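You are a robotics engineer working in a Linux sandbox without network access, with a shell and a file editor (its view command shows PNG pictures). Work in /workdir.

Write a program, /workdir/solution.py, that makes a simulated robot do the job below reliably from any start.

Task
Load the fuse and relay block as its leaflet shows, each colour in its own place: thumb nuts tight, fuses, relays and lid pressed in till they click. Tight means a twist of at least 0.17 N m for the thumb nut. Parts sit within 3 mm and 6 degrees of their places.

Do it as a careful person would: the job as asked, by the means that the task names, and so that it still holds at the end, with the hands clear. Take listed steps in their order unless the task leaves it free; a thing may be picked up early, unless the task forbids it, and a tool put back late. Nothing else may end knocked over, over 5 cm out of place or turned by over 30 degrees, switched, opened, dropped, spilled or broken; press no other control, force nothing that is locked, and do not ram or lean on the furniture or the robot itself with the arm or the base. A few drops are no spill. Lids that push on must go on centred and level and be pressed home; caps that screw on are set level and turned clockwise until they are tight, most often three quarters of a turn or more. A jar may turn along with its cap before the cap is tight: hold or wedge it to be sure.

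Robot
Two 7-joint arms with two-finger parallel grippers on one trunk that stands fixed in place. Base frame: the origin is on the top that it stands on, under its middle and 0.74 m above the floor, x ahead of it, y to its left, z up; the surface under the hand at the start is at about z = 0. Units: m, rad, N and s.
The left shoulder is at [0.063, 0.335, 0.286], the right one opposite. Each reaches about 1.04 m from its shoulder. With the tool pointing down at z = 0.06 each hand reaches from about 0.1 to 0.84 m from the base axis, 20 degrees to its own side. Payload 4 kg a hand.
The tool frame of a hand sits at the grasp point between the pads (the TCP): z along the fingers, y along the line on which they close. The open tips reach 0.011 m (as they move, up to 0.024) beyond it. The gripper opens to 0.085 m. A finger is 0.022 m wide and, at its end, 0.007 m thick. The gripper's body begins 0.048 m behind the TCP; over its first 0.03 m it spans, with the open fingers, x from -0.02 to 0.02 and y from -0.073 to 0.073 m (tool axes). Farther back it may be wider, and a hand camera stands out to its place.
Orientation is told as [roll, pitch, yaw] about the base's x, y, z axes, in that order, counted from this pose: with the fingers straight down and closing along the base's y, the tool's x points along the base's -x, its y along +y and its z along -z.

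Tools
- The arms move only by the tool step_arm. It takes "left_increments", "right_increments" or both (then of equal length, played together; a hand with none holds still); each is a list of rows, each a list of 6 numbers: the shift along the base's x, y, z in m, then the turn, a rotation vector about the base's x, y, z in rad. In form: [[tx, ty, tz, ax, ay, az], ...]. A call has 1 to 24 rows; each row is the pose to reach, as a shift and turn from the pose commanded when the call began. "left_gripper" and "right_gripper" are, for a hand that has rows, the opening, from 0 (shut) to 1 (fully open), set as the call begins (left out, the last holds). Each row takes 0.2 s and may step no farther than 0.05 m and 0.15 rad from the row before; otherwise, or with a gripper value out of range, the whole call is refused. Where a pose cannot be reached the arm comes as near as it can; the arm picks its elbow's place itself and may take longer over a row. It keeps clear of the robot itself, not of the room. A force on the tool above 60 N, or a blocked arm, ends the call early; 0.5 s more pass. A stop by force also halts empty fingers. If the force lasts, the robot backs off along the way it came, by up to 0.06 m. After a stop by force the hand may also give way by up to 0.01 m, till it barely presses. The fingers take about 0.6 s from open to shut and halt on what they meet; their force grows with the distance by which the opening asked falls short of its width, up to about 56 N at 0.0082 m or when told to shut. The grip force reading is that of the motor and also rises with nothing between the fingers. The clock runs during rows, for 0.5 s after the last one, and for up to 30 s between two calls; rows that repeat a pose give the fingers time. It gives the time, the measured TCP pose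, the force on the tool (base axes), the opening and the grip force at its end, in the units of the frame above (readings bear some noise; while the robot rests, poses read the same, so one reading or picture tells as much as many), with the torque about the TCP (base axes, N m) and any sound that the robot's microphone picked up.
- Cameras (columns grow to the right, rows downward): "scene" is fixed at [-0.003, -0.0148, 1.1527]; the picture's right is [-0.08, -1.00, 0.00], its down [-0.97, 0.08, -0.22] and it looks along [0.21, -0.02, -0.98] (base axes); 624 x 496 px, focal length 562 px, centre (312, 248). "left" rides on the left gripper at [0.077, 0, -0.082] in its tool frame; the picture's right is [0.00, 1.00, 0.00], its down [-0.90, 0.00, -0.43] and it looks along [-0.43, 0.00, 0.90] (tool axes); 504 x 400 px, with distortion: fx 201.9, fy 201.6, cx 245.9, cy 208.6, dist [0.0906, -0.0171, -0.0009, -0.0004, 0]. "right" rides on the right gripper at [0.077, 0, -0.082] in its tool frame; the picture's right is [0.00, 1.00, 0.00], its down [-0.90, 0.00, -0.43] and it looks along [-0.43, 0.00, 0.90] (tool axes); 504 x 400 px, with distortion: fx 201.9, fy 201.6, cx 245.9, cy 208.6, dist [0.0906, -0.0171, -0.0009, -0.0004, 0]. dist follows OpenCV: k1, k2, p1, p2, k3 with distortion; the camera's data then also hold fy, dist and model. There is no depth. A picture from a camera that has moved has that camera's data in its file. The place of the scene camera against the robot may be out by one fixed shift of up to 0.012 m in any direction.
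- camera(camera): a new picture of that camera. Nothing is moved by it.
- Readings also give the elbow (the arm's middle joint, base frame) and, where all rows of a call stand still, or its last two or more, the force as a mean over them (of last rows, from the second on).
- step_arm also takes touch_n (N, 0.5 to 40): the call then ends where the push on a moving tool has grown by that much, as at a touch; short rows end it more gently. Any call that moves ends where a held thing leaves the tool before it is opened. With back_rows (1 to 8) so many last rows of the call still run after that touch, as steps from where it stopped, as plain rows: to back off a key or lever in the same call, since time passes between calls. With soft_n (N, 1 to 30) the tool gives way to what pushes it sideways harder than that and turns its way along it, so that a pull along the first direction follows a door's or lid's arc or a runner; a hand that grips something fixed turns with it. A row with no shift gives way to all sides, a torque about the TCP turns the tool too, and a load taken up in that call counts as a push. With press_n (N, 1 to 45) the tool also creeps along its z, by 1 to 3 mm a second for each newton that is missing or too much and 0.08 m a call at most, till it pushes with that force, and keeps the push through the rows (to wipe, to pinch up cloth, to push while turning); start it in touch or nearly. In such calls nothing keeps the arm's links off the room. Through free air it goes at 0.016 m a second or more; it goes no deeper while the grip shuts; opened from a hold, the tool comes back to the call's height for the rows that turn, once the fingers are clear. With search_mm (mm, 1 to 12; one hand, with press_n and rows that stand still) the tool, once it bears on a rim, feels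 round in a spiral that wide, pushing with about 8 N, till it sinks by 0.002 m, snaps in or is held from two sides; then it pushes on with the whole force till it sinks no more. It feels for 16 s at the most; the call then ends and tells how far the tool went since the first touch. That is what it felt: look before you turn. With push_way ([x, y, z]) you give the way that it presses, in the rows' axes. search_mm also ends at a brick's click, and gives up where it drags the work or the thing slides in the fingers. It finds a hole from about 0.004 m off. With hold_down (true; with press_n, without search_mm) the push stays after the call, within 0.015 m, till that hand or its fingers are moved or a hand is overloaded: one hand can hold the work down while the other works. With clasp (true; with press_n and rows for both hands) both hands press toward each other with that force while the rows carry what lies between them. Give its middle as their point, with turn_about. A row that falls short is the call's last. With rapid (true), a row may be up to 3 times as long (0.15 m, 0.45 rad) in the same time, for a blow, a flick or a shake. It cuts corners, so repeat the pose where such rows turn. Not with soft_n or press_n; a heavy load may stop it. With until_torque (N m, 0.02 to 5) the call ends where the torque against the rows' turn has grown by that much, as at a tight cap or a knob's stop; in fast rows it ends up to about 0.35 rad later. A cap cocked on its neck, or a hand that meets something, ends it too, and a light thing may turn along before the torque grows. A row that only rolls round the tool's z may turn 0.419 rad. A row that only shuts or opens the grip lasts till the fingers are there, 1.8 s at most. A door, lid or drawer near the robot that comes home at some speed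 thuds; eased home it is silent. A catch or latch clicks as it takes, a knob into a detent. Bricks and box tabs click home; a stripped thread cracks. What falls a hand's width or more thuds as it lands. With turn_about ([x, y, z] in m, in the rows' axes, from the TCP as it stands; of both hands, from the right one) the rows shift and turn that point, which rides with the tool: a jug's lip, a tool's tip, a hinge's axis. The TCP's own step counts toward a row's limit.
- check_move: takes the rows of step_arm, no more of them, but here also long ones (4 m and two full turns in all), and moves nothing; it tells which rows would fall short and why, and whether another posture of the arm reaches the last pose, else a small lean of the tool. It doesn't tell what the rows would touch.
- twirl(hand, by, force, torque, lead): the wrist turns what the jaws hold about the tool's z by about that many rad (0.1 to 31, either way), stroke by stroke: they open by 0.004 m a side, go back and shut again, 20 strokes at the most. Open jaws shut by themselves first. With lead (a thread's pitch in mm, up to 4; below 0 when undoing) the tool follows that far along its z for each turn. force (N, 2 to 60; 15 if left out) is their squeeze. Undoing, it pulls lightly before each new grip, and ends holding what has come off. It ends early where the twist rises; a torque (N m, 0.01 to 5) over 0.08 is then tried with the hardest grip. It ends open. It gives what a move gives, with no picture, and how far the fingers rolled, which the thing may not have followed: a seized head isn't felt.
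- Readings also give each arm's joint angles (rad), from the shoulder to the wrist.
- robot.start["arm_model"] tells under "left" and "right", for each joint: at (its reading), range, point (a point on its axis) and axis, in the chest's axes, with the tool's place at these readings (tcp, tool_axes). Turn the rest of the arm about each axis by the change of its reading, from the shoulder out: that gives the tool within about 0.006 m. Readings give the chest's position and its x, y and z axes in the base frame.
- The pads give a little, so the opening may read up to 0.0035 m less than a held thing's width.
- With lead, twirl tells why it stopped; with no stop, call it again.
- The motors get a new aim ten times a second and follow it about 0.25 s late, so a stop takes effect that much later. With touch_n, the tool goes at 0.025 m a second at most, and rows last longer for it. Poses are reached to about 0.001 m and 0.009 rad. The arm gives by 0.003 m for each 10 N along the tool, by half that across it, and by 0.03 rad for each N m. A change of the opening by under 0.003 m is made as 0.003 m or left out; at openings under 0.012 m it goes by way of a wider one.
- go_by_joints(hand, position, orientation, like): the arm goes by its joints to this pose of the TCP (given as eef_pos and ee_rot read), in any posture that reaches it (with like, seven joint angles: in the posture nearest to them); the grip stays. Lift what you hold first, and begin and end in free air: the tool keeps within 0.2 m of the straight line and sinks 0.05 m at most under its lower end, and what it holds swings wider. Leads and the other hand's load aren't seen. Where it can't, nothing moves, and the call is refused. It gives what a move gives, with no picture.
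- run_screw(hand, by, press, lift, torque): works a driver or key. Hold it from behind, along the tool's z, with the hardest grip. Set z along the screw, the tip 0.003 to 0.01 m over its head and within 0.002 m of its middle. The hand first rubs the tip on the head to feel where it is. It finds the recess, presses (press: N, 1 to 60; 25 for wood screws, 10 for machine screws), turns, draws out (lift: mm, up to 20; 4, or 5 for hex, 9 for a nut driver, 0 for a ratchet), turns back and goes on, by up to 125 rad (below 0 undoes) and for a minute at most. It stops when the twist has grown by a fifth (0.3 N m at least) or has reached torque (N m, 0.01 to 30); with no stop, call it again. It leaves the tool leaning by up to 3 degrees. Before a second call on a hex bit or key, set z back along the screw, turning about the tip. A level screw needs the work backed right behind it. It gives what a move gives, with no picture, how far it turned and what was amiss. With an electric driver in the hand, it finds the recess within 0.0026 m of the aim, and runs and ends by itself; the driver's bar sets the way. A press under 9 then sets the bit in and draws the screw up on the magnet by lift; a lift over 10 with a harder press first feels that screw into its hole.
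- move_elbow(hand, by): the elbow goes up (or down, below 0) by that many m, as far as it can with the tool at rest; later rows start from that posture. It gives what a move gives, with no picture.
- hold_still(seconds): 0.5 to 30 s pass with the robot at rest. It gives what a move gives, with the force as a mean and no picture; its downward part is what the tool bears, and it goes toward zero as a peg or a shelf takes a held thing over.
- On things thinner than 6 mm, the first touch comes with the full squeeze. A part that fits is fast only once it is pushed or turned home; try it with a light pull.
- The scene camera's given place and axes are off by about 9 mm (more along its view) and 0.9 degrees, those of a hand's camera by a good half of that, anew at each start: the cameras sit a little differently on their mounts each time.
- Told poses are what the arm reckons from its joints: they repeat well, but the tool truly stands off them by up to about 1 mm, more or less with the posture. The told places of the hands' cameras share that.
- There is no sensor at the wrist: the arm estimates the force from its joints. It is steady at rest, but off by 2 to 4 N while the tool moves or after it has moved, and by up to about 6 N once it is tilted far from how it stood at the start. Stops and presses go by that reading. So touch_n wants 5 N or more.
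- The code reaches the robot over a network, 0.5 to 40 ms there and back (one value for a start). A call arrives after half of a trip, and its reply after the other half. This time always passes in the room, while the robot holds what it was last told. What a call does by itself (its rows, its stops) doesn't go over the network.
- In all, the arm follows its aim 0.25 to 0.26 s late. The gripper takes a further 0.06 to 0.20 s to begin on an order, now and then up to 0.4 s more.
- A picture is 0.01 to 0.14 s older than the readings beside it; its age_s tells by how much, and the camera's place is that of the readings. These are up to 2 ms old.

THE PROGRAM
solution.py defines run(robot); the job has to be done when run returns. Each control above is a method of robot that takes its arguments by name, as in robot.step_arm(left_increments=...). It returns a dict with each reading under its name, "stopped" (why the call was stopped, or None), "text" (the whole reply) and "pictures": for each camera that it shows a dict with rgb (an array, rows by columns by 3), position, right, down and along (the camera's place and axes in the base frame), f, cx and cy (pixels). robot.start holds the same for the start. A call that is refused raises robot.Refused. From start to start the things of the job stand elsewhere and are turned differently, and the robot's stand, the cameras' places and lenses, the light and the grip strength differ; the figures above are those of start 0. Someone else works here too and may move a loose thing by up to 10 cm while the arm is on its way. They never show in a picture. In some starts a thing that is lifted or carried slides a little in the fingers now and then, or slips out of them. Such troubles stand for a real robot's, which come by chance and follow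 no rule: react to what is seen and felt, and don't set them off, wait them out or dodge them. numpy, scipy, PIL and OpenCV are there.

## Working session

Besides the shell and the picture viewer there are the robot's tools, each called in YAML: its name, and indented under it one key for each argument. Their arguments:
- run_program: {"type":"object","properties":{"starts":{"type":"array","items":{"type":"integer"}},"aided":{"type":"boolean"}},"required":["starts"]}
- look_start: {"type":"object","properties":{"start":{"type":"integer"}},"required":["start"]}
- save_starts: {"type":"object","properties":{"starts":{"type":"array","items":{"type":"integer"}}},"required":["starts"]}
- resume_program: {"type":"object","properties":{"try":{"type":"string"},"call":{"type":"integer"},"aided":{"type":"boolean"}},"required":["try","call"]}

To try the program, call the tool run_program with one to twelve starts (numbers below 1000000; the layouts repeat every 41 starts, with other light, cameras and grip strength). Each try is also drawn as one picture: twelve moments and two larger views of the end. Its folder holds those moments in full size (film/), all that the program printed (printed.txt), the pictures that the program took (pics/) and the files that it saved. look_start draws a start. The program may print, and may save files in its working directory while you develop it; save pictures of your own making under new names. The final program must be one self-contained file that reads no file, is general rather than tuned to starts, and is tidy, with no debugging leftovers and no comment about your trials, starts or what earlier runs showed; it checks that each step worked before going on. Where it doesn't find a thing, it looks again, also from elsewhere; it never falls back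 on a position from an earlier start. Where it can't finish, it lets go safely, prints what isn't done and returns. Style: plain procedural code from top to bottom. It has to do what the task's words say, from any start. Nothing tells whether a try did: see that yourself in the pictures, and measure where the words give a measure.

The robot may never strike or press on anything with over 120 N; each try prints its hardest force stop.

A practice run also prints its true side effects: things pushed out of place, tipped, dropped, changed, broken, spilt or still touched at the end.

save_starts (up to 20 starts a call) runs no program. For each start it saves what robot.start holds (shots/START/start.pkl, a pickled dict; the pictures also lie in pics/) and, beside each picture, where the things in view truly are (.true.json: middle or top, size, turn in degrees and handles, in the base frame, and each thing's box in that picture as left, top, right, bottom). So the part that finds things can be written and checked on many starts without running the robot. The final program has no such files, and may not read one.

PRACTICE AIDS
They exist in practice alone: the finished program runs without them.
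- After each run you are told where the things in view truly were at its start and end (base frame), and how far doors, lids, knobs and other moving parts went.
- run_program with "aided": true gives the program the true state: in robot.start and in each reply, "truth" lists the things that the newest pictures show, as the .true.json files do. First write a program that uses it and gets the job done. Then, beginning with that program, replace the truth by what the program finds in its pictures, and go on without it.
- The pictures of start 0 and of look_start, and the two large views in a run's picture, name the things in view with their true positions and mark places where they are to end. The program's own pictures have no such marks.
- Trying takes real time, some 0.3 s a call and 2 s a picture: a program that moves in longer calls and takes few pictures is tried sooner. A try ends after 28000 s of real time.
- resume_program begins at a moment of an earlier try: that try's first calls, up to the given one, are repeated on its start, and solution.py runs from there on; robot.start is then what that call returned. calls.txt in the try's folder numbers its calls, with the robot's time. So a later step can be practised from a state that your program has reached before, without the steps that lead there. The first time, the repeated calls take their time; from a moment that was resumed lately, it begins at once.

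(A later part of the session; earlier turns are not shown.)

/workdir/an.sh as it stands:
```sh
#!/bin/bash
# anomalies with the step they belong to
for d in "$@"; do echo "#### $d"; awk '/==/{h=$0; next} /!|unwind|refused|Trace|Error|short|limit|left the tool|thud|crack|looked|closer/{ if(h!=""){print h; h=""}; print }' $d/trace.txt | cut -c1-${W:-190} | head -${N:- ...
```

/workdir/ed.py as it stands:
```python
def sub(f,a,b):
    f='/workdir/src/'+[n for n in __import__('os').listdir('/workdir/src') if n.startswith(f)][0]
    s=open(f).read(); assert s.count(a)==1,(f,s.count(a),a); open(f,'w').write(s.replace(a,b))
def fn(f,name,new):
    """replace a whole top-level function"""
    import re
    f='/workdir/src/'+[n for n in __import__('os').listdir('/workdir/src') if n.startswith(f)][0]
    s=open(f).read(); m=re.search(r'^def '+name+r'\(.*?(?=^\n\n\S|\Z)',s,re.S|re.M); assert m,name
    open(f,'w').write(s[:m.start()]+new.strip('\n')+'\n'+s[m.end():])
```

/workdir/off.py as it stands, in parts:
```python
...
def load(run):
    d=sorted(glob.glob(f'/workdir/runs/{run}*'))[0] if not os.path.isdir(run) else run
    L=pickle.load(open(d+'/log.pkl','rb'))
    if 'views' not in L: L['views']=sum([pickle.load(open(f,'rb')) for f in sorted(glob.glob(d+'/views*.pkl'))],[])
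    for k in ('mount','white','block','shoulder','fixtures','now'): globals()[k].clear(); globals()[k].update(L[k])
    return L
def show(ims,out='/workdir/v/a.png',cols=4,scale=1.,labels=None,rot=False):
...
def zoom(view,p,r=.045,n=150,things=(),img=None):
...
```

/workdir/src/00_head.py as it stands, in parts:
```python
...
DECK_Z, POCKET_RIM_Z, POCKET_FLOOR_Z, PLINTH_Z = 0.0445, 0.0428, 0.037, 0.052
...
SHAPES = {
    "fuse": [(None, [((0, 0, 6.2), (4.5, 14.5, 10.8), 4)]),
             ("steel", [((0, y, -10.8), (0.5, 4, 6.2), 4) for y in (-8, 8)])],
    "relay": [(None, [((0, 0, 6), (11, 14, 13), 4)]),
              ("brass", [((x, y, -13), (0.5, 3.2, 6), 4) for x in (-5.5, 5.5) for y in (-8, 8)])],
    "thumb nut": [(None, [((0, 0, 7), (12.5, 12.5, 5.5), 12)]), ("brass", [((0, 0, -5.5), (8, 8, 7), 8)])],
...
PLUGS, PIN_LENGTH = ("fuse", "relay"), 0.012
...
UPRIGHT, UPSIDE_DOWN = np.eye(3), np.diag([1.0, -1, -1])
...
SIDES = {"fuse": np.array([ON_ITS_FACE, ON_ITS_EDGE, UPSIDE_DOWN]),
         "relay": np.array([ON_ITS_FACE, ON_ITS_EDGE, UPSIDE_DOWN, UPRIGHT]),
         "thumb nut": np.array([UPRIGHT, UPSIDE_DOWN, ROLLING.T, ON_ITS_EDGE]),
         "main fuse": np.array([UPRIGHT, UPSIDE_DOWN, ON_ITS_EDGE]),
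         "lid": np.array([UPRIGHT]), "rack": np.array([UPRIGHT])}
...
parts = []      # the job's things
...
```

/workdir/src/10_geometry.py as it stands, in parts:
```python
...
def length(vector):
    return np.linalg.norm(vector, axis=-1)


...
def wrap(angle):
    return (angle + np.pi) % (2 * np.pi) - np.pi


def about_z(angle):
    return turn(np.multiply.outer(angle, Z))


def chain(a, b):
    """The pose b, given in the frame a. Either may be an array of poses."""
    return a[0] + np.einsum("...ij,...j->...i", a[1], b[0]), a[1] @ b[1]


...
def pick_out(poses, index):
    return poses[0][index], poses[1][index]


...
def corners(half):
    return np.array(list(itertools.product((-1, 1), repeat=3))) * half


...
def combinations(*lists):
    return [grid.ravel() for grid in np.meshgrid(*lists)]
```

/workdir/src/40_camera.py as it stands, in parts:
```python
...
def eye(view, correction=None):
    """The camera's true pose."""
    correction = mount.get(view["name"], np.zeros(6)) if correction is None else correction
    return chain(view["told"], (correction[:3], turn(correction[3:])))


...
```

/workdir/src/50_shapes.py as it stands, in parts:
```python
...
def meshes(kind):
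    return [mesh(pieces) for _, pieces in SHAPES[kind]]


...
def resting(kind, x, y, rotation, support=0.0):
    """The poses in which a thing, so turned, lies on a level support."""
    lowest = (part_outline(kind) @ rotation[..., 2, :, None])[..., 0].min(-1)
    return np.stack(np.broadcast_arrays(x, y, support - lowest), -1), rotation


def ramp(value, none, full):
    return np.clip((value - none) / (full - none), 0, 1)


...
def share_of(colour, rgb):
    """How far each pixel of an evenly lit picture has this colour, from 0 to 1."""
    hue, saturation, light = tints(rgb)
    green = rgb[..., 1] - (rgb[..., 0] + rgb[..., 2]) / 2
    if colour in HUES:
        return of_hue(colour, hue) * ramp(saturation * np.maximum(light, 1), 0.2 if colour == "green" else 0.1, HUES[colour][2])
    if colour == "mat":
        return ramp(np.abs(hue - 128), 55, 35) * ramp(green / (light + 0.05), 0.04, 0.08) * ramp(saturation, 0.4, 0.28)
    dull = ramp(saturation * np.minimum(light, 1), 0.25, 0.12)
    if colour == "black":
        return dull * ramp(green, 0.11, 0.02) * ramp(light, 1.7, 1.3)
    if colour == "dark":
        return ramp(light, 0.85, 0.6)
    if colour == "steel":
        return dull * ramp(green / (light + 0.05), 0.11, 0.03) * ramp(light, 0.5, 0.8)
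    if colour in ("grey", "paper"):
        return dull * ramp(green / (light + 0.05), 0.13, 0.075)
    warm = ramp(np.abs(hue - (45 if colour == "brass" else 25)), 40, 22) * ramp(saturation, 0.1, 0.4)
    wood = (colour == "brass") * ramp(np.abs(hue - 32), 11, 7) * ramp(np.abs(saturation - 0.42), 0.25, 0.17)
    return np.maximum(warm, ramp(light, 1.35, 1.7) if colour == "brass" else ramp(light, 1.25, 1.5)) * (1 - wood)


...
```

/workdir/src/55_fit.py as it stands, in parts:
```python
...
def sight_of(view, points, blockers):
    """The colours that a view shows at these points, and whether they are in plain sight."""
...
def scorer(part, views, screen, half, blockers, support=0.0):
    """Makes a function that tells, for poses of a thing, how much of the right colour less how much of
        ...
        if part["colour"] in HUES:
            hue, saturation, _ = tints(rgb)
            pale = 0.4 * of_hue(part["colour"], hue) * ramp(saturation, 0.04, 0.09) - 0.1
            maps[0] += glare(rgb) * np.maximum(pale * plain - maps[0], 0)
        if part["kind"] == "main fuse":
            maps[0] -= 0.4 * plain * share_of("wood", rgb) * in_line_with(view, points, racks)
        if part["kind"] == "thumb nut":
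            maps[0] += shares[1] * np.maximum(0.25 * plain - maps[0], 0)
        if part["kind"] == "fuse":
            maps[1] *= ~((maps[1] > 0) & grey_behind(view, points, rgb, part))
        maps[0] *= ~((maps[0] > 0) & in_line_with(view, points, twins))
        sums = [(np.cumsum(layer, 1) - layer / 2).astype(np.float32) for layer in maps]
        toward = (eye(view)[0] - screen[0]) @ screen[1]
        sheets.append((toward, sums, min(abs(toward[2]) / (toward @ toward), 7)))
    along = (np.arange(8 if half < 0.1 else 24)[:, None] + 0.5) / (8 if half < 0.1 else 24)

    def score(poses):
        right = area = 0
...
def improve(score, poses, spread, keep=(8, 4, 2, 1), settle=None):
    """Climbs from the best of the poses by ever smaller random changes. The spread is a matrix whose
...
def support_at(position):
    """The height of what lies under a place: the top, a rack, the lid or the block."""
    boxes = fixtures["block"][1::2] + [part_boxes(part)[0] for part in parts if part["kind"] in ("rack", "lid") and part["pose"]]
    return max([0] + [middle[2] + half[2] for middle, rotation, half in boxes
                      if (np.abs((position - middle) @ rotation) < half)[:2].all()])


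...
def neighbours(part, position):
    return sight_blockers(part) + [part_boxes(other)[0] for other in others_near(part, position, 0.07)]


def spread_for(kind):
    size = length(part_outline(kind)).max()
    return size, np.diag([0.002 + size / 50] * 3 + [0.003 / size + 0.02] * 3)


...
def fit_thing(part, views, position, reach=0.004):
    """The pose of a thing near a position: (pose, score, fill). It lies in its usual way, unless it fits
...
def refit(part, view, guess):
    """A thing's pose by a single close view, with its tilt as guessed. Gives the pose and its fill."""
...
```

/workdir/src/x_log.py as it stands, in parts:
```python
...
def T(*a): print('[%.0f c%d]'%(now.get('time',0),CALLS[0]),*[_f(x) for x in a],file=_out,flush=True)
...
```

View /workdir/v/a.png

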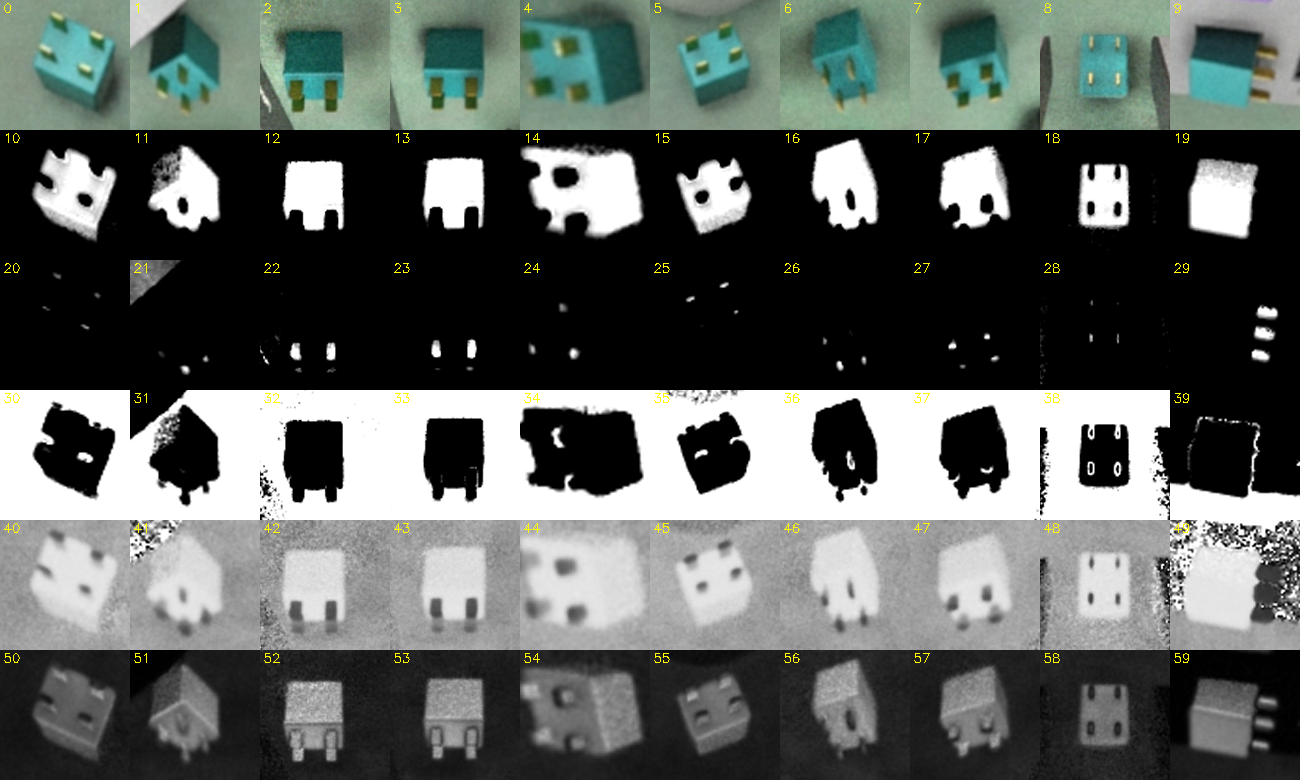

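```bash
cd /workdir && cat > t57.py <<'E'
from off import *
import off
L=load('039_start79')
V=L['views']
sets=[((77,78,79),(.155,.230,.015)),((95,96,97),(.155,.230,.015)),((99,100,101),(.155,.230,.015)),((102,103,104),(.155,.230,.015)),((107,108,109),(.097,.257,.02)),((110,111,112),(.097,.257,.02)),((115,116,117),(.402,.051,.02)),((118,119,120),(.402,.051,.02)),((122,123,124),(.226,.168,.053)),((125,126,127),(.226,.168,.053))]
def hyps(part,views,position):
    kind=part['kind']; size,spread=spread_for(kind); support=support_at(position)
    position=np.r_[position[:2],max(position[2],support+.009)]
    blockers=neighbours(part,position)
    score=scorer(part,views,(position,np.eye(3)),1.5*size+.026,blockers,support)
    out=[]
    for level in [support]+([POCKET_FLOOR_Z,support-PIN_LENGTH] if support else []):
      for side in SIDES[kind]:
        dx,dy,yaw=combinations([-.004,0,.004],[-.004,0,.004],np.arange(24)*np.pi/12)
        p,r,f=improve(score,(position+np.stack([dx,dy,0*dx],1),about_z(yaw)@side),spread[[0,1,5]],settle=lambda q:resting(kind,q[0][:,0],q[0][:,1],q[1],level))
        out.append('%4.0f/%.2f'%(r*1e6,f))
      out.append('|')
    return ' '.join(out)
if __name__=='__main__':
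  print('face edge down upright')
  for ks,p in sets:
    vs=[V[k] for k in ks]; parts[:]=vs[0]['state']['parts']
    part=dict(kind='relay',colour='teal',dropped=True)
    for q in parts:
        if q['pose'] and q['colour']=='teal' and length(q['pose'][0]-p)<.02: part=q
    pose,r,f=fit_thing(part,vs,np.array(p))
    print(ks,hyps(part,vs,np.array(p)),'->',(pose[0]*1e3).round(1),pose[1][2].round(2),round(f,2))
E
python3 t57.py
python3 - <<'E'
from ed import *
sub('00','''("brass", [((x, y, -13)''','''("pins", [((x, y, -13)''')
sub('50','''    warm = ramp(''','''    if colour == "pins":
        return np.maximum(share_of("brass", rgb), ramp(np.abs(hue - 85), 45, 30) * ramp(saturation, 0.2, 0.4))
    warm = ramp(''')
E
python3 t57.py
```

```text
face edge down upright
(77, 78, 79)  153/0.11  322/0.26  292/0.23   98/0.07 | -> [154.  232.4  14. ] [0. 1. 0.] 0.26
(95, 96, 97)  220/0.17  418/0.37  421/0.36  207/0.16 | -> [159.4 231.5  19. ] [ 0.  0. -1.] 0.36
(99, 100, 101)  189/0.15  378/0.35  382/0.33  165/0.13 | -> [154.  228.3  19. ] [ 0.  0. -1.] 0.34
(102, 103, 104)  327/0.26  497/0.45  506/0.44  359/0.28 | -> [155.1 228.5  19. ] [ 0.  0. -1.] 0.44
(107, 108, 109)  639/0.40  605/0.42  580/0.40  500/0.31 | -> [ 97.5 257.4  11. ] [1. 0. 0.] 0.4
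(110, 111, 112)  330/0.26  399/0.34  405/0.34  329/0.26 | -> [ 97.2 255.8  21.6] [ 0.24  0.04 -0.97] 0.47
(115, 116, 117)  419/0.34  587/0.54  573/0.51  332/0.26 | -> [406.5  54.5  14. ] [0. 1. 0.] 0.54
(118, 119, 120)  451/0.36  608/0.55  599/0.53  326/0.26 | -> [406.3  54.7  14. ] [0. 1. 0.] 0.55
(122, 123, 124)  597/0.42  685/0.55  625/0.48  368/0.25 |  565/0.48  711/0.69  682/0.62  591/0.47 |  507/0.47  621/0.69  617/0.64  689/0.60 | -> [225.8 174.4  51.5] [0. 0. 1.] 0.6
(125, 126, 127)  578/0.40  679/0.52  609/0.45  324/0.21 |  569/0.47  735/0.68  702/0.62  578/0.45 |  501/0.46  632/0.69  628/0.63  695/0.57 | -> [225.9 174.2  51.5] [0. 0. 1.] 0.57
face edge down upright
(77, 78, 79)  159/0.12  325/0.27  331/0.26   98/0.07 | -> [159.3 231.7  19. ] [ 0.  0. -1.] 0.26
(95, 96, 97)  228/0.17  423/0.37  459/0.39  207/0.16 | -> [159.5 231.6  19. ] [ 0.  0. -1.] 0.39
(99, 100, 101)  236/0.18  381/0.34  457/0.40  165/0.13 | -> [154.  228.4  19. ] [ 0.  0. -1.] 0.4
(102, 103, 104)  356/0.28  497/0.45  575/0.50  359/0.28 | -> [155.  228.5  19. ] [ 0.  0. -1.] 0.5
(107, 108, 109)  665/0.41  625/0.41  702/0.41  500/0.31 | -> [ 95.9 259.6  19. ] [ 0.  0. -1.] 0.41
(110, 111, 112)  351/0.28  409/0.35  462/0.39  329/0.26 | -> [ 95.5 258.4  19. ] [ 0.  0. -1.] 0.39
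(115, 116, 117)  429/0.35  591/0.54  621/0.55  332/0.26 | -> [401.3  51.8  19. ] [ 0.  0. -1.] 0.55
(118, 119, 120)  463/0.37  612/0.56  653/0.58  326/0.26 | -> [401.3  52.   19. ] [ 0.  0. -1.] 0.58
(122, 123, 124)  607/0.43  693/0.55  624/0.48  368/0.25 |  572/0.48  718/0.70  682/0.62  592/0.47 |  511/0.48  622/0.70  617/0.64  688/0.60 | -> [225.7 174.4  51.5] [0. 0. 1.] 0.6
(125, 126, 127)  586/0.40  689/0.53  610/0.45  326/0.22 |  573/0.47  741/0.69  703/0.62  579/0.45 |  504/0.46  635/0.69  628/0.62  695/0.57 | -> [225.9 174.3  51.5] [0. 0. 1.] 0.57
```

```bash
cd /workdir && cat > t58.py <<'E'
from t57 import *
ims=[];lab=[]
for ks,p in sets[:8]:
    vs=[V[k] for k in ks]; parts[:]=vs[0]['state']['parts']
    part=dict(kind='relay',colour='teal',dropped=True)
    for q in parts:
        if q['pose'] and q['colour']=='teal' and length(q['pose'][0]-p)<.02: part=q
    pose,r,f=fit_thing(part,vs,np.array(p))
    for k,v in zip(ks,vs):
        sc=scorer(part,[v],(pose[0],np.eye(3)),.07,neighbours(part,pose[0]),0)(pick_out(pose,None))
        ims.append(zoom(v,pose[0],.035,210,[('relay',pose)])); lab.append('%d %s %.2f pl%.2f'%(k,v['name'],sc[0][0]/sc[1][0],sight_of(v,pose[0]+corners(np.ones(3)*.011),neighbours(part,pose[0]))[1].mean()))
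show(ims,cols=6,labels=lab)
E
python3 t58.py
```

```text
(no output)
```

View /workdir/v/a.png

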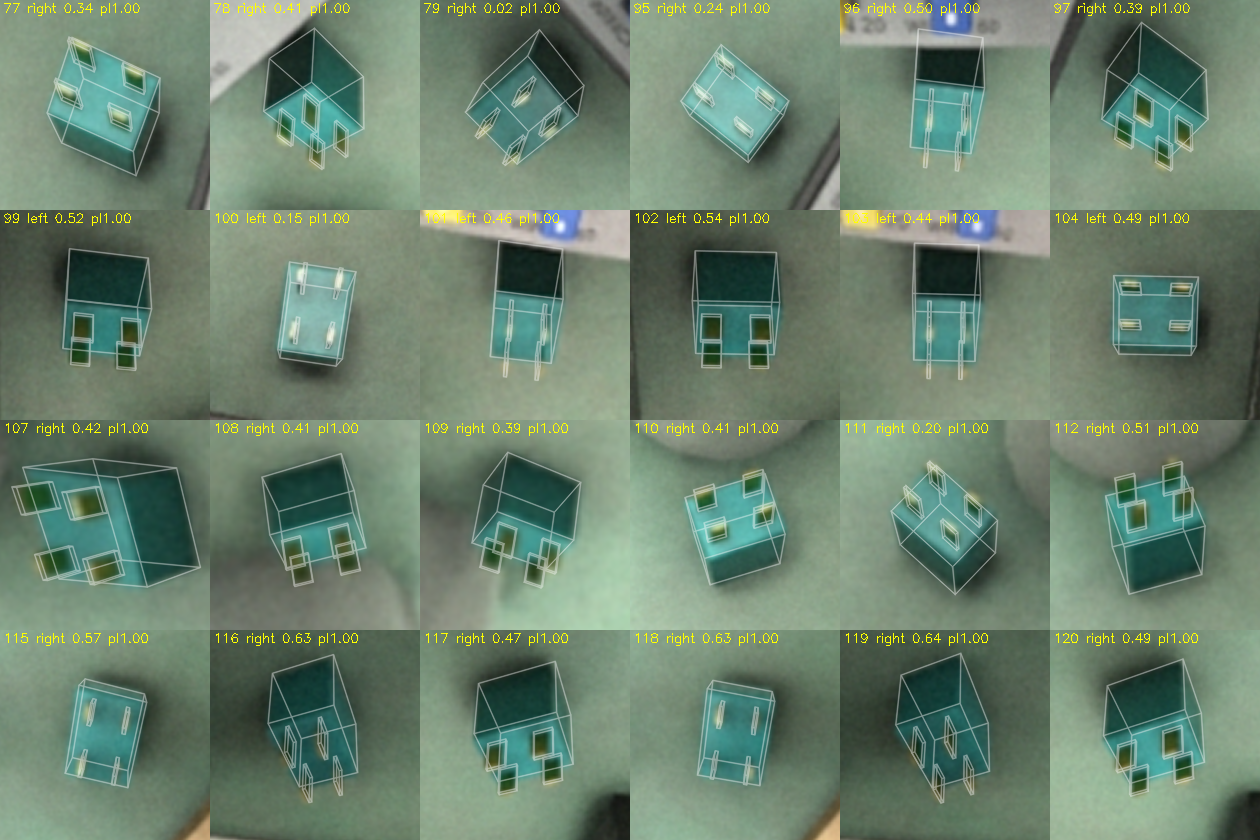

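```bash
cd /workdir && cat slips.py; python3 slips.py 2>&1 | cut -c1-200 | tail -40; N=14 W=170 ./an.sh runs/039_start{75,76,77,78,80,81,62,63,64,71,74} | grep -v unwind
```

```text
import sys,re,collections
tot=collections.Counter(); sl=collections.Counter()
for d in sys.argv[1:]:
    kind=None; n=0; out=[]; last=''
    for l in open(d+'/trace.txt'):
        m=re.search(r'== \w+ (.*) \[',l)
        if m: kind=m.group(1)
        if re.search(r'\]   take ',l): n+=1; tot[kind]+=1; last=' '.join(l.split()[3:5]+l.split()[-4:]); t0=float(l[1:].split()[0])
        if 'left the tool' in l and ' step ' in l:
            sl[kind]+=1; out.append('#%d %s [%s] z%s %s'%(n,kind,last,re.search(r'p \[.*?, .*?, (.*?)\]',l).group(1),re.search(r'row \d+',l).group(0)))
    print(d[5:],n,'takes;',' | '.join(out))
print(tot,sl)
Counter() Counter()
#### runs/039_start75
[504 c184] == red thumb nut [52.4, 26.0]
[548 c211]       step p [494.3, 278.5, 90.1] F [0.4, -3.4, -2.1] w 0.0 | stopped in row 4 (left hand): the held thing left the tool
[548 c211]    !travel failed left [0.377, 0.185, 0.137] stopped in row 4 (left hand): the held thing left the tool; the commanded pose is now the measured one [0.3, 0.59,
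[548 c211]   !lost red thumb nut [494.3, 278.5, 90.1] True
[584 c233]   closer [369.4, 263.9, 60.5] up[-0.2, 0.28, -0.94] true-bel [7.6, -27.9, 6.5] tilt 0 yaw 152.0
[584 c233]   looked for red thumb nut [369.4, 263.9, 60.5] up[-0.2, 0.28, -0.94] None true-bel [7.6, -27.9, 6.5] tilt 0 yaw 152.0
[593 c236]   !lost red thumb nut [369.4, 263.9, 60.5] False
[593 c236]   !take failed
[626 c257]   closer [475.8, 306.6, 12.2] up[0.0, 1.0, 0.0] true-bel [-98.8, -70.6, 54.8] tilt 0 yaw 152.0
[626 c257]   looked for red thumb nut [475.8, 306.6, 12.2] up[0.0, 1.0, 0.0] None true-bel [-98.8, -70.6, 54.8] tilt 0 yaw 152.0
[651 c270]   !lost red thumb nut [454.9, 279.3, 12.2] False
[685 c291]   closer [373.4, 268.4, 57.1] up[0.22, 0.97, 0.02] true-bel [3.6, -32.4, 9.9] tilt 0 yaw 152.0
[685 c291]   looked for red thumb nut [373.4, 268.4, 57.1] up[0.22, 0.97, 0.02] None true-bel [3.6, -32.4, 9.9] tilt 0 yaw 152.0
#### runs/039_start76
[715 c201] == green fuse [-5.0, 101.0]
[715 c201]   !nudge green fuse [95.9, -248.1, 4.5] up[1.0, 0.0, 0.0] ('left', [75.1, -246.7, 28.7], [-0.47, -0.41, -0.78], [100.5, 26.9, 0.0])
[736 c208]   !lost green fuse [197.0, -221.5, 4.9] True
[763 c227]   closer [191.2, -224.8, 4.5] up[1.0, 0.0, 0.0] true-bel [0.8, -0.2, 0.5] tilt 90 yaw -82.0
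[763 c227]   looked for green fuse [191.2, -224.8, 4.5] up[1.0, 0.0, 0.0] None true-bel [0.8, -0.2, 0.5] tilt 90 yaw -82.0
[804 c250] == blue fuse [-5.0, 73.0]
[820 c260]   closer [426.2, -20.2, 4.5] up[1.0, 0.0, 0.0] true-bel [-0.2, 0.2, 0.5] tilt 90 yaw -90.0
[1226 c497] == blue fuse [-51.0, 17.0]
[1226 c497]   !nudge blue fuse [426.2, -20.2, 4.5] up[1.0, 0.0, 0.0] ('left', [427.2, 3.5, 27.9], [-0.29, -0.08, -0.96], [16.6, -61.8, 0.0])
[1240 c503]   !lost blue fuse [442.5, -82.0, 5.0] True
[1273 c523]   closer [443.2, -74.0, 4.5] up[1.0, 0.0, 0.0] true-bel [-0.2, -0.0, 0.5] tilt 90 yaw 105.0
[1273 c523]   looked for blue fuse [443.2, -74.0, 4.5] up[1.0, 0.0, 0.0] None true-bel [-0.2, -0.0, 0.5] tilt 90 yaw 105.0
[1421 c609] == purple relay [49.0, -89.7]
[1434 c619]   closer [500.8, 80.1, 11.0] up[1.0, 0.0, 0.0] true-bel [-0.8, -0.1, -0.0] tilt 90 yaw -74.0
#### runs/039_start77
[1014 c384] == green fuse [-51.0, 73.0]
[1030 c395]   closer [373.6, -294.9, 4.5] up[1.0, 0.0, 0.0] true-bel [2.4, -0.1, 0.5] tilt 90 yaw -2.0
[1030 c395]   !nudge green fuse [373.6, -294.9, 4.5] up[1.0, 0.0, 0.0] ('right', [380.4, -249.7, 29.7], [-0.28, -0.56, -0.78], [-0.0, -144.0, 0.0])
[1058 c404]   !lost green fuse [373.4, -438.8, 5.2] True
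[1084 c424]   closer [373.7, -420.6, 4.5] up[1.0, 0.0, 0.0] true-bel [0.3, -1.4, 0.5] tilt 90 yaw 87.0
[1084 c424]   looked for green fuse [373.7, -420.6, 4.5] up[1.0, 0.0, 0.0] None true-bel [0.3, -1.4, 0.5] tilt 90 yaw 87.0
[1156 c464] == yellow fuse [-51.0, 45.0]
[1170 c470]   !take failed
[1173 c473]   !take failed
[1240 c512] == blue fuse [-51.0, 17.0]
[1240 c512]   !nudge blue fuse [252.0, -84.8, 4.5] up[1.0, 0.0, 0.0] ('left', [272.6, -86.7, 27.9], [-0.08, 0.29, -0.96], [-23.2, -6.2, 0.0])
[1254 c518]   !lost blue fuse [228.9, -90.9, 4.1] True
[1279 c537]   closer [233.2, -91.5, 4.5] up[1.0, 0.0, 0.0] true-bel [-0.2, -0.5, 0.5] tilt 90 yaw 15.0
[1279 c537]   looked for blue fuse [233.2, -91.5, 4.5] up[1.0, 0.0, 0.0] None true-bel [-0.2, -0.5, 0.5] tilt 90 yaw 15.0
#### runs/039_start78
[233 c123] == orange main fuse [52.4, 51.5]
[233 c123]   !nudge orange main fuse [76.4, 206.1, 7.0] up[0.0, 0.0, 1.0] ('right', [57.4, 211.2, 28.7], [-0.55, 0.15, -0.83], [61.8, -16.6, 0.0])
[261 c131]   !lost orange main fuse [138.1, 189.4, 7.3] True
[288 c150]   closer [126.3, 181.6, 7.0] up[0.0, 0.0, 1.0] true-bel [1.7, 0.4, 0.0] tilt 0 yaw -116.0
[288 c150]   looked for orange main fuse [126.3, 181.6, 7.0] up[0.0, 0.0, 1.0] None true-bel [1.7, 0.4, 0.0] tilt 0 yaw -116.0
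[1030 c416] == green fuse [-51.0, 73.0]
[1030 c416]   !nudge green fuse [74.3, -49.5, 4.5] up[1.0, 0.0, 0.0] ('left', [57.0, -61.1, 28.7], [-0.61, 0.12, -0.78], [37.7, 10.1, 0.0])
[1058 c426]   !lost green fuse [112.6, -39.3, 5.7] True
[1082 c444]   closer [106.6, -40.7, 4.5] up[1.0, 0.0, 0.0] true-bel [0.4, -0.3, 0.5] tilt 90 yaw 107.0
[1082 c444]   looked for green fuse [106.6, -40.7, 4.5] up[1.0, 0.0, 0.0] None true-bel [0.4, -0.3, 0.5] tilt 90 yaw 107.0
[1242 c530] == blue fuse [-51.0, 17.0]
[1242 c530]   !nudge blue fuse [368.2, -137.8, 4.5] up[1.0, 0.0, 0.0] ('right', [332.1, -137.8, 26.7], [0.0, 0.0, -1.0], [39.0, 0.0, 0.0])
[1261 c538]   !lost blue fuse [407.1, -138.5, 4.8] True
#### runs/039_start80
[1154 c435] == green fuse [-51.0, 73.0]
[1191 c455]   !take failed
[1257 c496] == yellow fuse [-51.0, 45.0]
[1281 c509]   closer [328.7, -99.2, 4.5] up[1.0, 0.0, 0.0] true-bel [0.3, 0.2, 0.5] tilt 90 yaw -1.0
[1281 c509]   !nudge yellow fuse [328.7, -99.2, 4.5] up[1.0, 0.0, 0.0] ('right', [297.4, -99.2, 26.7], [0.0, 0.0, -1.0], [144.0, 0.0, 0.0])
[1316 c520]   !lost yellow fuse [472.7, -99.0, 4.9] True
[1346 c540]   closer [464.3, -97.1, 4.5] up[1.0, 0.0, 0.0] true-bel [-0.3, -0.9, 0.5] tilt 90 yaw 0.0
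[1346 c540]   looked for yellow fuse [464.3, -97.1, 4.5] up[1.0, 0.0, 0.0] None true-bel [-0.3, -0.9, 0.5] tilt 90 yaw 0.0
[1412 c582] == blue fuse [-51.0, 17.0]
[1419 c585]   !take failed
#### runs/039_start81
[1072 c396] == green fuse [-51.0, 73.0]
[1106 c410]   !elbow step_arm right 65.3 [1.79, 0.93, 0.78, 2.06, 0.02, -0.23, -0.93] [369.5, 155.9, 66.1]
[1110 c411]   !elbow move_elbow right 194.6 [1.42, 0.79, 0.22, 2.05, -0.96, -0.47, 0.24] [369.8, 156.0, 66.8]
[1171 c444] == yellow fuse [-51.0, 45.0]
[1235 c476]       step p [260.7, 81.9, 132.4] F [-0.3, 1.0, 1.0] w 0.0 | heard: thud stopped in row 13 (left hand): the held thing left the tool
[1235 c476]    !travel failed left [0.273, -0.013, 0.113] stopped in row 13 (left hand): the held thing left the tool; the commanded pose is now the measured one [0.74, 0
[1235 c476]   !lost yellow fuse [260.7, 81.9, 132.4] True
[1269 c498]   closer [189.7, 209.5, 4.5] up[1.0, 0.0, 0.0] true-bel [0.3, -0.5, 0.5] tilt 90 yaw 26.0
[1269 c498]   looked for yellow fuse [189.7, 209.5, 4.5] up[1.0, 0.0, 0.0] None true-bel [0.3, -0.5, 0.5] tilt 90 yaw 26.0
[1310 c522]   !elbow step_arm right 94.9 [1.67, 1.07, 0.68, 2.21, 0.11, -1.03, -0.68] [323.7, 218.7, 63.0]
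[1314 c523]   !elbow move_elbow right 214.1 [1.33, 0.95, 0.2, 2.2, -0.08, -1.02, -0.18] [323.9, 218.6, 62.9]
[1345 c542] == blue fuse [-51.0, 17.0]
#### runs/039_start62
[907 c300] == red fuse [-5.0, 45.0]
[1198 c458] == yellow fuse [-51.0, 45.0]
[1198 c458]   !nudge yellow fuse [435.0, 23.7, 4.5] up[1.0, 0.0, 0.0] ('left', [432.6, -13.0, 27.9], [-0.29, 0.08, -0.96], [26.9, 100.5, 0.0])
[1218 c465]   !lost yellow fuse [462.0, 124.9, 3.9] True
[1245 c485]   closer [464.2, 116.1, 4.5] up[1.0, 0.0, 0.0] true-bel [0.8, -0.1, 0.5] tilt 90 yaw 75.0
[1245 c485]   looked for yellow fuse [464.2, 116.1, 4.5] up[1.0, 0.0, 0.0] None true-bel [0.8, -0.1, 0.5] tilt 90 yaw 75.0
[1389 c570] == black relay [49.0, -39.7]
[1389 c570]   !nudge black relay [394.2, -118.2, 11.0] up[1.0, 0.0, 0.0] ('left', [363.0, -136.2, 26.7], [0.0, 0.0, -1.0], [33.8, 19.5, 0.0])
[1415 c578]   !lost black relay [429.3, -98.4, 11.8] True
[1444 c598]   closer [424.4, -102.5, 11.0] up[1.0, 0.0, 0.0] true-bel [1.6, -0.5, -0.0] tilt 90 yaw 67.0
[1444 c598]   looked for black relay [424.4, -102.5, 11.0] up[1.0, 0.0, 0.0] None true-bel [1.6, -0.5, -0.0] tilt 90 yaw 67.0
[1789 c787] == black relay [-49.0, -89.7]
#### runs/039_start63
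[84 c49]   !elbow move_elbow right 183.5 [1.73, 0.48, 0.53, 2.43, -0.03, -0.33, -0.79] [238.4, 79.5, 118.0]
[1404 c593] == purple relay [49.0, -89.7]
[1416 c603]   !elbow step_arm right 77.8 [1.86, 0.77, 0.7, 2.01, 0.79, 0.42, -2.07] [354.9, 71.5, 116.4]
[1421 c604]   !elbow move_elbow right 153.6 [1.61, 0.69, 0.33, 2.0, 1.13, 0.62, -2.36] [354.9, 71.4, 116.0]
[1452 c621] == purple relay [0.0, -39.7]
[1452 c621]   !nudge purple relay [218.3, 91.8, 11.0] up[1.0, 0.0, 0.0] ('right', [218.3, 129.2, 26.7], [0.0, 0.0, -1.0], [-0.0, -104.0, 0.0])
[1476 c628]   !lost purple relay [218.3, -12.6, 10.8] True
[1503 c647]   closer [207.2, -5.7, 11.0] up[1.0, 0.0, 0.0] true-bel [-0.2, -0.3, -0.0] tilt 90 yaw 173.0
[1503 c647]   looked for purple relay [207.2, -5.7, 11.0] up[1.0, 0.0, 0.0] None true-bel [-0.2, -0.3, -0.0] tilt 90 yaw 173.0
[1763 c784] == grey lid [0.0, 0.0]
#### runs/039_start64
[272 c152] == red thumb nut [52.4, 77.0]
[954 c356] == red fuse [-51.0, 101.0]
[954 c356]   !nudge red fuse [131.5, -244.1, 4.5] up[1.0, 0.0, 0.0] ('left', [110.5, -231.2, 30.0], [-0.36, -0.21, -0.91], [61.8, -16.6, 0.0])
[970 c362]   !lost red fuse [193.1, -261.2, 4.6] True
[1003 c383]   closer [188.1, -265.2, 4.5] up[1.0, 0.0, 0.0] true-bel [-0.1, 0.2, 0.5] tilt 90 yaw 81.0
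[1003 c383]   looked for red fuse [188.1, -265.2, 4.5] up[1.0, 0.0, 0.0] None true-bel [-0.1, 0.2, 0.5] tilt 90 yaw 81.0
#### runs/039_start71
[491 c177] == red thumb nut [52.4, 26.0]
[512 c189]       step p [218.6, 66.1, 70.8] F [0.4, -0.3, -0.5] w 0.0 | stopped in row 8 (left hand): the held thing left the tool
[512 c189]    !travel failed left [0.247, 0.06, 0.071] stopped in row 8 (left hand): the held thing left the tool; the commanded pose is now the measured one [0.33, 0.92,
[512 c189]   !lost red thumb nut [218.6, 66.1, 70.8] True
[540 c209]   closer [164.4, 89.1, 12.2] up[0.0, 1.0, 0.0] true-bel [0.6, 0.9, -0.2] tilt 90 yaw 130.0
[540 c209]   looked for red thumb nut [164.4, 89.1, 12.2] up[0.0, 1.0, 0.0] None true-bel [0.6, 0.9, -0.2] tilt 90 yaw 130.0
[855 c291] == blue fuse [-5.0, 73.0]
[855 c291]   !nudge blue fuse [87.9, -184.7, 4.5] up[1.0, 0.0, 0.0] ('left', [104.2, -217.8, 28.9], [-0.29, -0.08, -0.96], [-10.1, 37.7, 0.0])
[886 c301]   !lost blue fuse [77.8, -148.0, 4.3] True
[914 c321]   closer [84.3, -155.8, 4.5] up[1.0, 0.0, 0.0] true-bel [0.7, -0.2, 0.5] tilt 90 yaw 122.0
[914 c321]   looked for blue fuse [84.3, -155.8, 4.5] up[1.0, 0.0, 0.0] None true-bel [0.7, -0.2, 0.5] tilt 90 yaw 122.0
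[914 c321]   !nudge blue fuse [84.3, -155.8, 4.5] up[1.0, 0.0, 0.0] ('left', [91.4, -186.8, 30.0], [-0.29, -0.29, -0.91], [0.0, 64.0, 0.0])
[929 c327]   !lost blue fuse [85.3, -92.1, 5.1] True
#### runs/039_start74
[949 c341] == red fuse [-51.0, 101.0]
[968 c352]   closer [307.3, -85.6, 4.5] up[1.0, 0.0, 0.0] true-bel [0.7, -1.4, 2.5] tilt 98 yaw -158.0
[968 c352]   !nudge red fuse [307.3, -85.6, 4.5] up[1.0, 0.0, 0.0] ('left', [326.0, -94.5, 29.7], [0.12, 0.61, -0.78], [-61.8, -16.6, 0.0])
[994 c360]   !lost red fuse [245.5, -102.5, 4.4] True
[1023 c379]   closer [253.0, -88.5, 4.5] up[1.0, 0.0, 0.0] true-bel [-1.0, -0.5, 0.5] tilt 90 yaw -17.0
[1023 c379]   looked for red fuse [253.0, -88.5, 4.5] up[1.0, 0.0, 0.0] None true-bel [-1.0, -0.5, 0.5] tilt 90 yaw -17.0
[1048 c392]       step p [283.5, 66.5, 109.9] F [1.7, 0.0, -1.1] w 0.0 | stopped in row 6 (right hand): the held thing left the tool
[1048 c392]    !travel failed right [0.264, 0.259, 0.065] stopped in row 6 (right hand): the held thing left the tool; the commanded pose is now the measured one [1.0, 0.
[1048 c392]   !lost red fuse [283.5, 66.5, 109.9] True
[1088 c414]   closer [337.8, -36.0, 49.0] up[1.0, 0.0, 0.0] true-bel [1.2, -1.0, 0.0] tilt 90 yaw -139.0
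[1088 c414]   looked for red fuse [337.8, -36.0, 49.0] up[1.0, 0.0, 0.0] None true-bel [1.2, -1.0, 0.0] tilt 90 yaw -139.0
[1112 c427]   !lost red fuse [252.6, 259.2, 4.5] False
[1150 c449]   closer [251.5, 261.3, 4.5] up[1.0, 0.0, 0.0] true-bel [1.5, -1.3, 0.5] tilt 90 yaw -89.0
```

```bash
cd /workdir && cp -r src /tmp/src_before_pins && python3 - <<'E'
from ed import *
sub('55','''        if part["kind"] == "fuse":
            maps[1] *=''','''        if part["kind"] == "relay":
            maps[0] += shares[1] * np.maximum(-0.1 * plain - maps[0], 0)
            pins = cv2.dilate(shares[1], np.ones((3, 3)))
            maps[1] = PINW * plain * (pins - 0.4 * (1 - shares[0]))
        if part["kind"] == "fuse":
            maps[1] *=''')
E
cat > t59.py <<'E'
from t57 import *
import off
for w,th in ((1,.5),(2,.5),(1,1.2),(2,1.2),(3,1.2)):
  off.PINW=w; SHAPES['relay'][1]=("pins", [((x, y, -13), (th, 3.2, 6), 4) for x in (-5.5, 5.5) for y in (-8, 8)]); meshes.cache_clear()
  print(w,th)
  for ks,p in sets:
    vs=[V[k] for k in ks]; parts[:]=vs[0]['state']['parts']
    part=dict(kind='relay',colour='teal',dropped=True)
    for q in parts:
        if q['pose'] and q['colour']=='teal' and length(q['pose'][0]-p)<.02: part=q
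    print('  ',hyps(part,vs,np.array(p)))
E
python3 t59.py
```

```text
1 0.5
    186/0.14  345/0.28  442/0.35  125/0.09 |
    241/0.18  444/0.39  547/0.47  236/0.18 |
    298/0.23  415/0.37  591/0.52  214/0.17 |
    419/0.33  521/0.46  704/0.61  401/0.31 |
    768/0.48  719/0.51 1011/0.59  577/0.36 |
    431/0.34  444/0.38  607/0.50  368/0.29 |
    444/0.36  618/0.57  728/0.65  373/0.30 |
    487/0.39  647/0.59  784/0.69  374/0.30 |
    758/0.54  823/0.65  628/0.48  393/0.27 |  697/0.59  810/0.79  692/0.64  615/0.49 |  631/0.59  685/0.77  641/0.66  710/0.61 |
    738/0.51  818/0.62  622/0.46  350/0.23 |  697/0.58  837/0.78  713/0.62  601/0.46 |  651/0.60  697/0.76  649/0.64  717/0.59 |
2 0.5
     88/0.06  294/0.24  493/0.39   97/0.08 |
    122/0.09  395/0.35  592/0.51  209/0.16 |
    190/0.15  359/0.32  698/0.61  207/0.16 |
    327/0.26  442/0.39  789/0.69  398/0.31 |
    771/0.48  733/0.52 1239/0.72  547/0.34 |
    396/0.32  387/0.34  681/0.56  353/0.28 |
    336/0.28  568/0.52  800/0.71  368/0.29 |
    392/0.32  603/0.55  880/0.77  371/0.29 |
    845/0.60  952/0.76  553/0.43  391/0.27 |  740/0.62  882/0.86  672/0.62  612/0.49 |  710/0.66  721/0.81  641/0.66  710/0.61 |
    808/0.56  948/0.71  542/0.40  351/0.23 |  718/0.60  908/0.84  686/0.60  603/0.46 |  709/0.65  733/0.80  650/0.64  717/0.59 |
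1 1.2
    175/0.13  314/0.25  432/0.33  109/0.08 |
    230/0.17  410/0.34  536/0.44  226/0.17 |
    291/0.22  389/0.33  597/0.50  205/0.16 |
    411/0.32  485/0.41  698/0.58  397/0.30 |
    765/0.47  725/0.49 1015/0.57  559/0.34 |
    424/0.33  412/0.34  601/0.48  361/0.28 |
    442/0.36  585/0.51  727/0.62  371/0.29 |
    479/0.38  617/0.54  787/0.66  373/0.29 |
    762/0.53  843/0.64  609/0.45  394/0.27 |  703/0.59  829/0.77  684/0.60  614/0.48 |  631/0.58  707/0.74  637/0.63  710/0.60 |
    742/0.50  826/0.60  601/0.42  350/0.23 |  703/0.57  857/0.76  702/0.59  602/0.45 |  649/0.59  712/0.73  647/0.61  718/0.58 |
2 1.2
     65/0.05  239/0.20  475/0.36   72/0.05 |
    100/0.07  328/0.28  571/0.46  188/0.14 |
    174/0.13  306/0.26  710/0.60  189/0.14 |
    314/0.24  370/0.31  777/0.65  388/0.30 |
    766/0.47  753/0.51 1249/0.71  512/0.31 |
    386/0.30  346/0.29  671/0.53  341/0.26 |
    321/0.26  506/0.44  802/0.68  363/0.28 |
    380/0.30  552/0.48  887/0.75  370/0.28 |
    850/0.59  990/0.75  518/0.39  392/0.26 |  751/0.63  919/0.85  655/0.58  612/0.48 |  711/0.66  762/0.80  634/0.63  708/0.60 |
    811/0.55  971/0.70  498/0.35  353/0.23 |  726/0.59  946/0.84  665/0.56  606/0.46 |  708/0.65  750/0.77  648/0.61  718/0.58 |
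3 1.2
    -32/-0.02  204/0.17  520/0.40   39/0.03 |
    -11/-0.01  272/0.23  607/0.49  156/0.12 |
     73/0.06  254/0.22  823/0.69  174/0.13 |
    241/0.19  296/0.25  858/0.72  381/0.29 |
    768/0.47  793/0.54 1486/0.84  471/0.28 |
    357/0.28  307/0.27  741/0.59  326/0.25 |
    223/0.18  447/0.41  877/0.75  356/0.28 |
    299/0.24  517/0.46  987/0.83  366/0.28 |
    944/0.66 1137/0.86  433/0.32  393/0.26 |  806/0.67 1010/0.94  626/0.55  607/0.47 |  791/0.73  815/0.86  632/0.62  706/0.60 |
    880/0.59 1112/0.80  396/0.28  360/0.23 |  754/0.62 1035/0.92  632/0.54  611/0.46 |  766/0.70  788/0.81  650/0.61  719/0.58 |
```

```bash
cd /workdir && cp /tmp/src_before_pins/55_fit.py src/55_fit.py && python3 - <<'E'
from ed import *
sub('55','''        if part["kind"] == "fuse":
            maps[1] *=''','''        if part["kind"] == "relay" and PINW:
            pins = cv2.morphologyEx(shares[1], cv2.MORPH_TOPHAT, np.ones((15, 15)))
            maps[0] += pins * np.maximum(-0.1 * plain - maps[0], 0)
            maps[1] = PINW * plain * (cv2.dilate(pins, np.ones((3, 3))) - 0.4 * (1 - shares[0]))
        if part["kind"] == "fuse":
            maps[1] *=''')
E
cat > t60.py <<'E'
from off import *
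import off,collections
res=collections.defaultdict(list)
for d in sorted(glob.glob('runs/039_*')):
  L=load(d)
  for v in L['views']:
    if v['tag']!='take' or v['state']['held']: continue
    parts[:]=v['state']['parts']
    c=[p for p in parts if p['pose'] and not p['done'] and p['kind']=='relay' and length(p['pose'][0]-v['tool'][0]+.04*Z)<.03]
    if not c: continue
    p=c[0]; T=[t for t in v['truth'] if t['name']=='plug-in relay' and length(t['centre']-p['pose'][0])<.008 and t['tilt']==90]
    if not T: continue
    t=T[0]
    for w in (0,1,2):
      off.PINW=w
      pose,fill=refit(p,v,p['pose']); o,of=refit(p,v,chain(pose,(PIN_LENGTH*Z,UPSIDE_DOWN)))
      e=(t['centre']-pose[0])@pose[1]*1e3
      ya=np.degrees(wrap(2*(np.arctan2(pose[1][1,1],pose[1][0,1])-np.radians(t['yaw'])))/2)
      ya=(ya+45)%90-45
      res[w].append((e[1],e[2],ya,fill,fill-of,p['colour']=='black'))
for w,r in res.items():
  r=np.array(r,float); print(w,len(r),'mean',r.mean(0),'sd',r.std(0),'max',np.abs(r).max(0),'min fill/margin',np.sort(r[:,3])[:3],np.sort(r[:,4])[:5])
E
python3 t60.py; sed -i 's/for w,th in .*/for w,th in ((2,.5),):/' t59.py; python3 t59.py
```

```text
0 86 mean [-0.01  1.18  0.49  0.76  0.18  0.34] sd [0.81 1.17 3.61 0.08 0.07 0.47] max [ 1.96  3.64 32.    0.93  0.33  1.  ] min fill/margin [0.52 0.54 0.58] [0.01 0.02 0.03 0.03 0.06]
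1 86 mean [-0.01  1.78  0.41  0.89  0.31  0.34] sd [0.85 1.22 3.78 0.09 0.11 0.47] max [ 2.15  4.38 32.    1.1   0.53  1.  ] min fill/margin [0.67 0.69 0.73] [0.02 0.02 0.04 0.06 0.06]
2 86 mean [-0.01  1.99  0.37  1.09  0.59  0.34] sd [0.83 1.32 3.81 0.16 0.21 0.47] max [ 2.13  5.14 32.    1.44  1.05  1.  ] min fill/margin [0.67 0.75 0.76] [0.03 0.05 0.08 0.12 0.13]
2 0.5
     87/0.06  294/0.24  493/0.39   98/0.08 |
    121/0.09  395/0.35  592/0.51  209/0.16 |
    189/0.15  358/0.32  697/0.61  208/0.16 |
    326/0.26  442/0.39  790/0.69  397/0.31 |
    771/0.48  733/0.52 1239/0.72  547/0.34 |
    396/0.32  388/0.34  681/0.56  354/0.28 |
    335/0.27  569/0.52  801/0.71  369/0.29 |
    392/0.32  603/0.55  881/0.77  371/0.29 |
    842/0.60  952/0.76  554/0.43  392/0.27 |  739/0.62  881/0.85  671/0.62  613/0.49 |  709/0.66  721/0.81  641/0.66  709/0.61 |
    808/0.55  947/0.71  542/0.40  355/0.24 |  718/0.60  909/0.84  685/0.60  603/0.46 |  710/0.65  731/0.80  651/0.64  717/0.59 |
```

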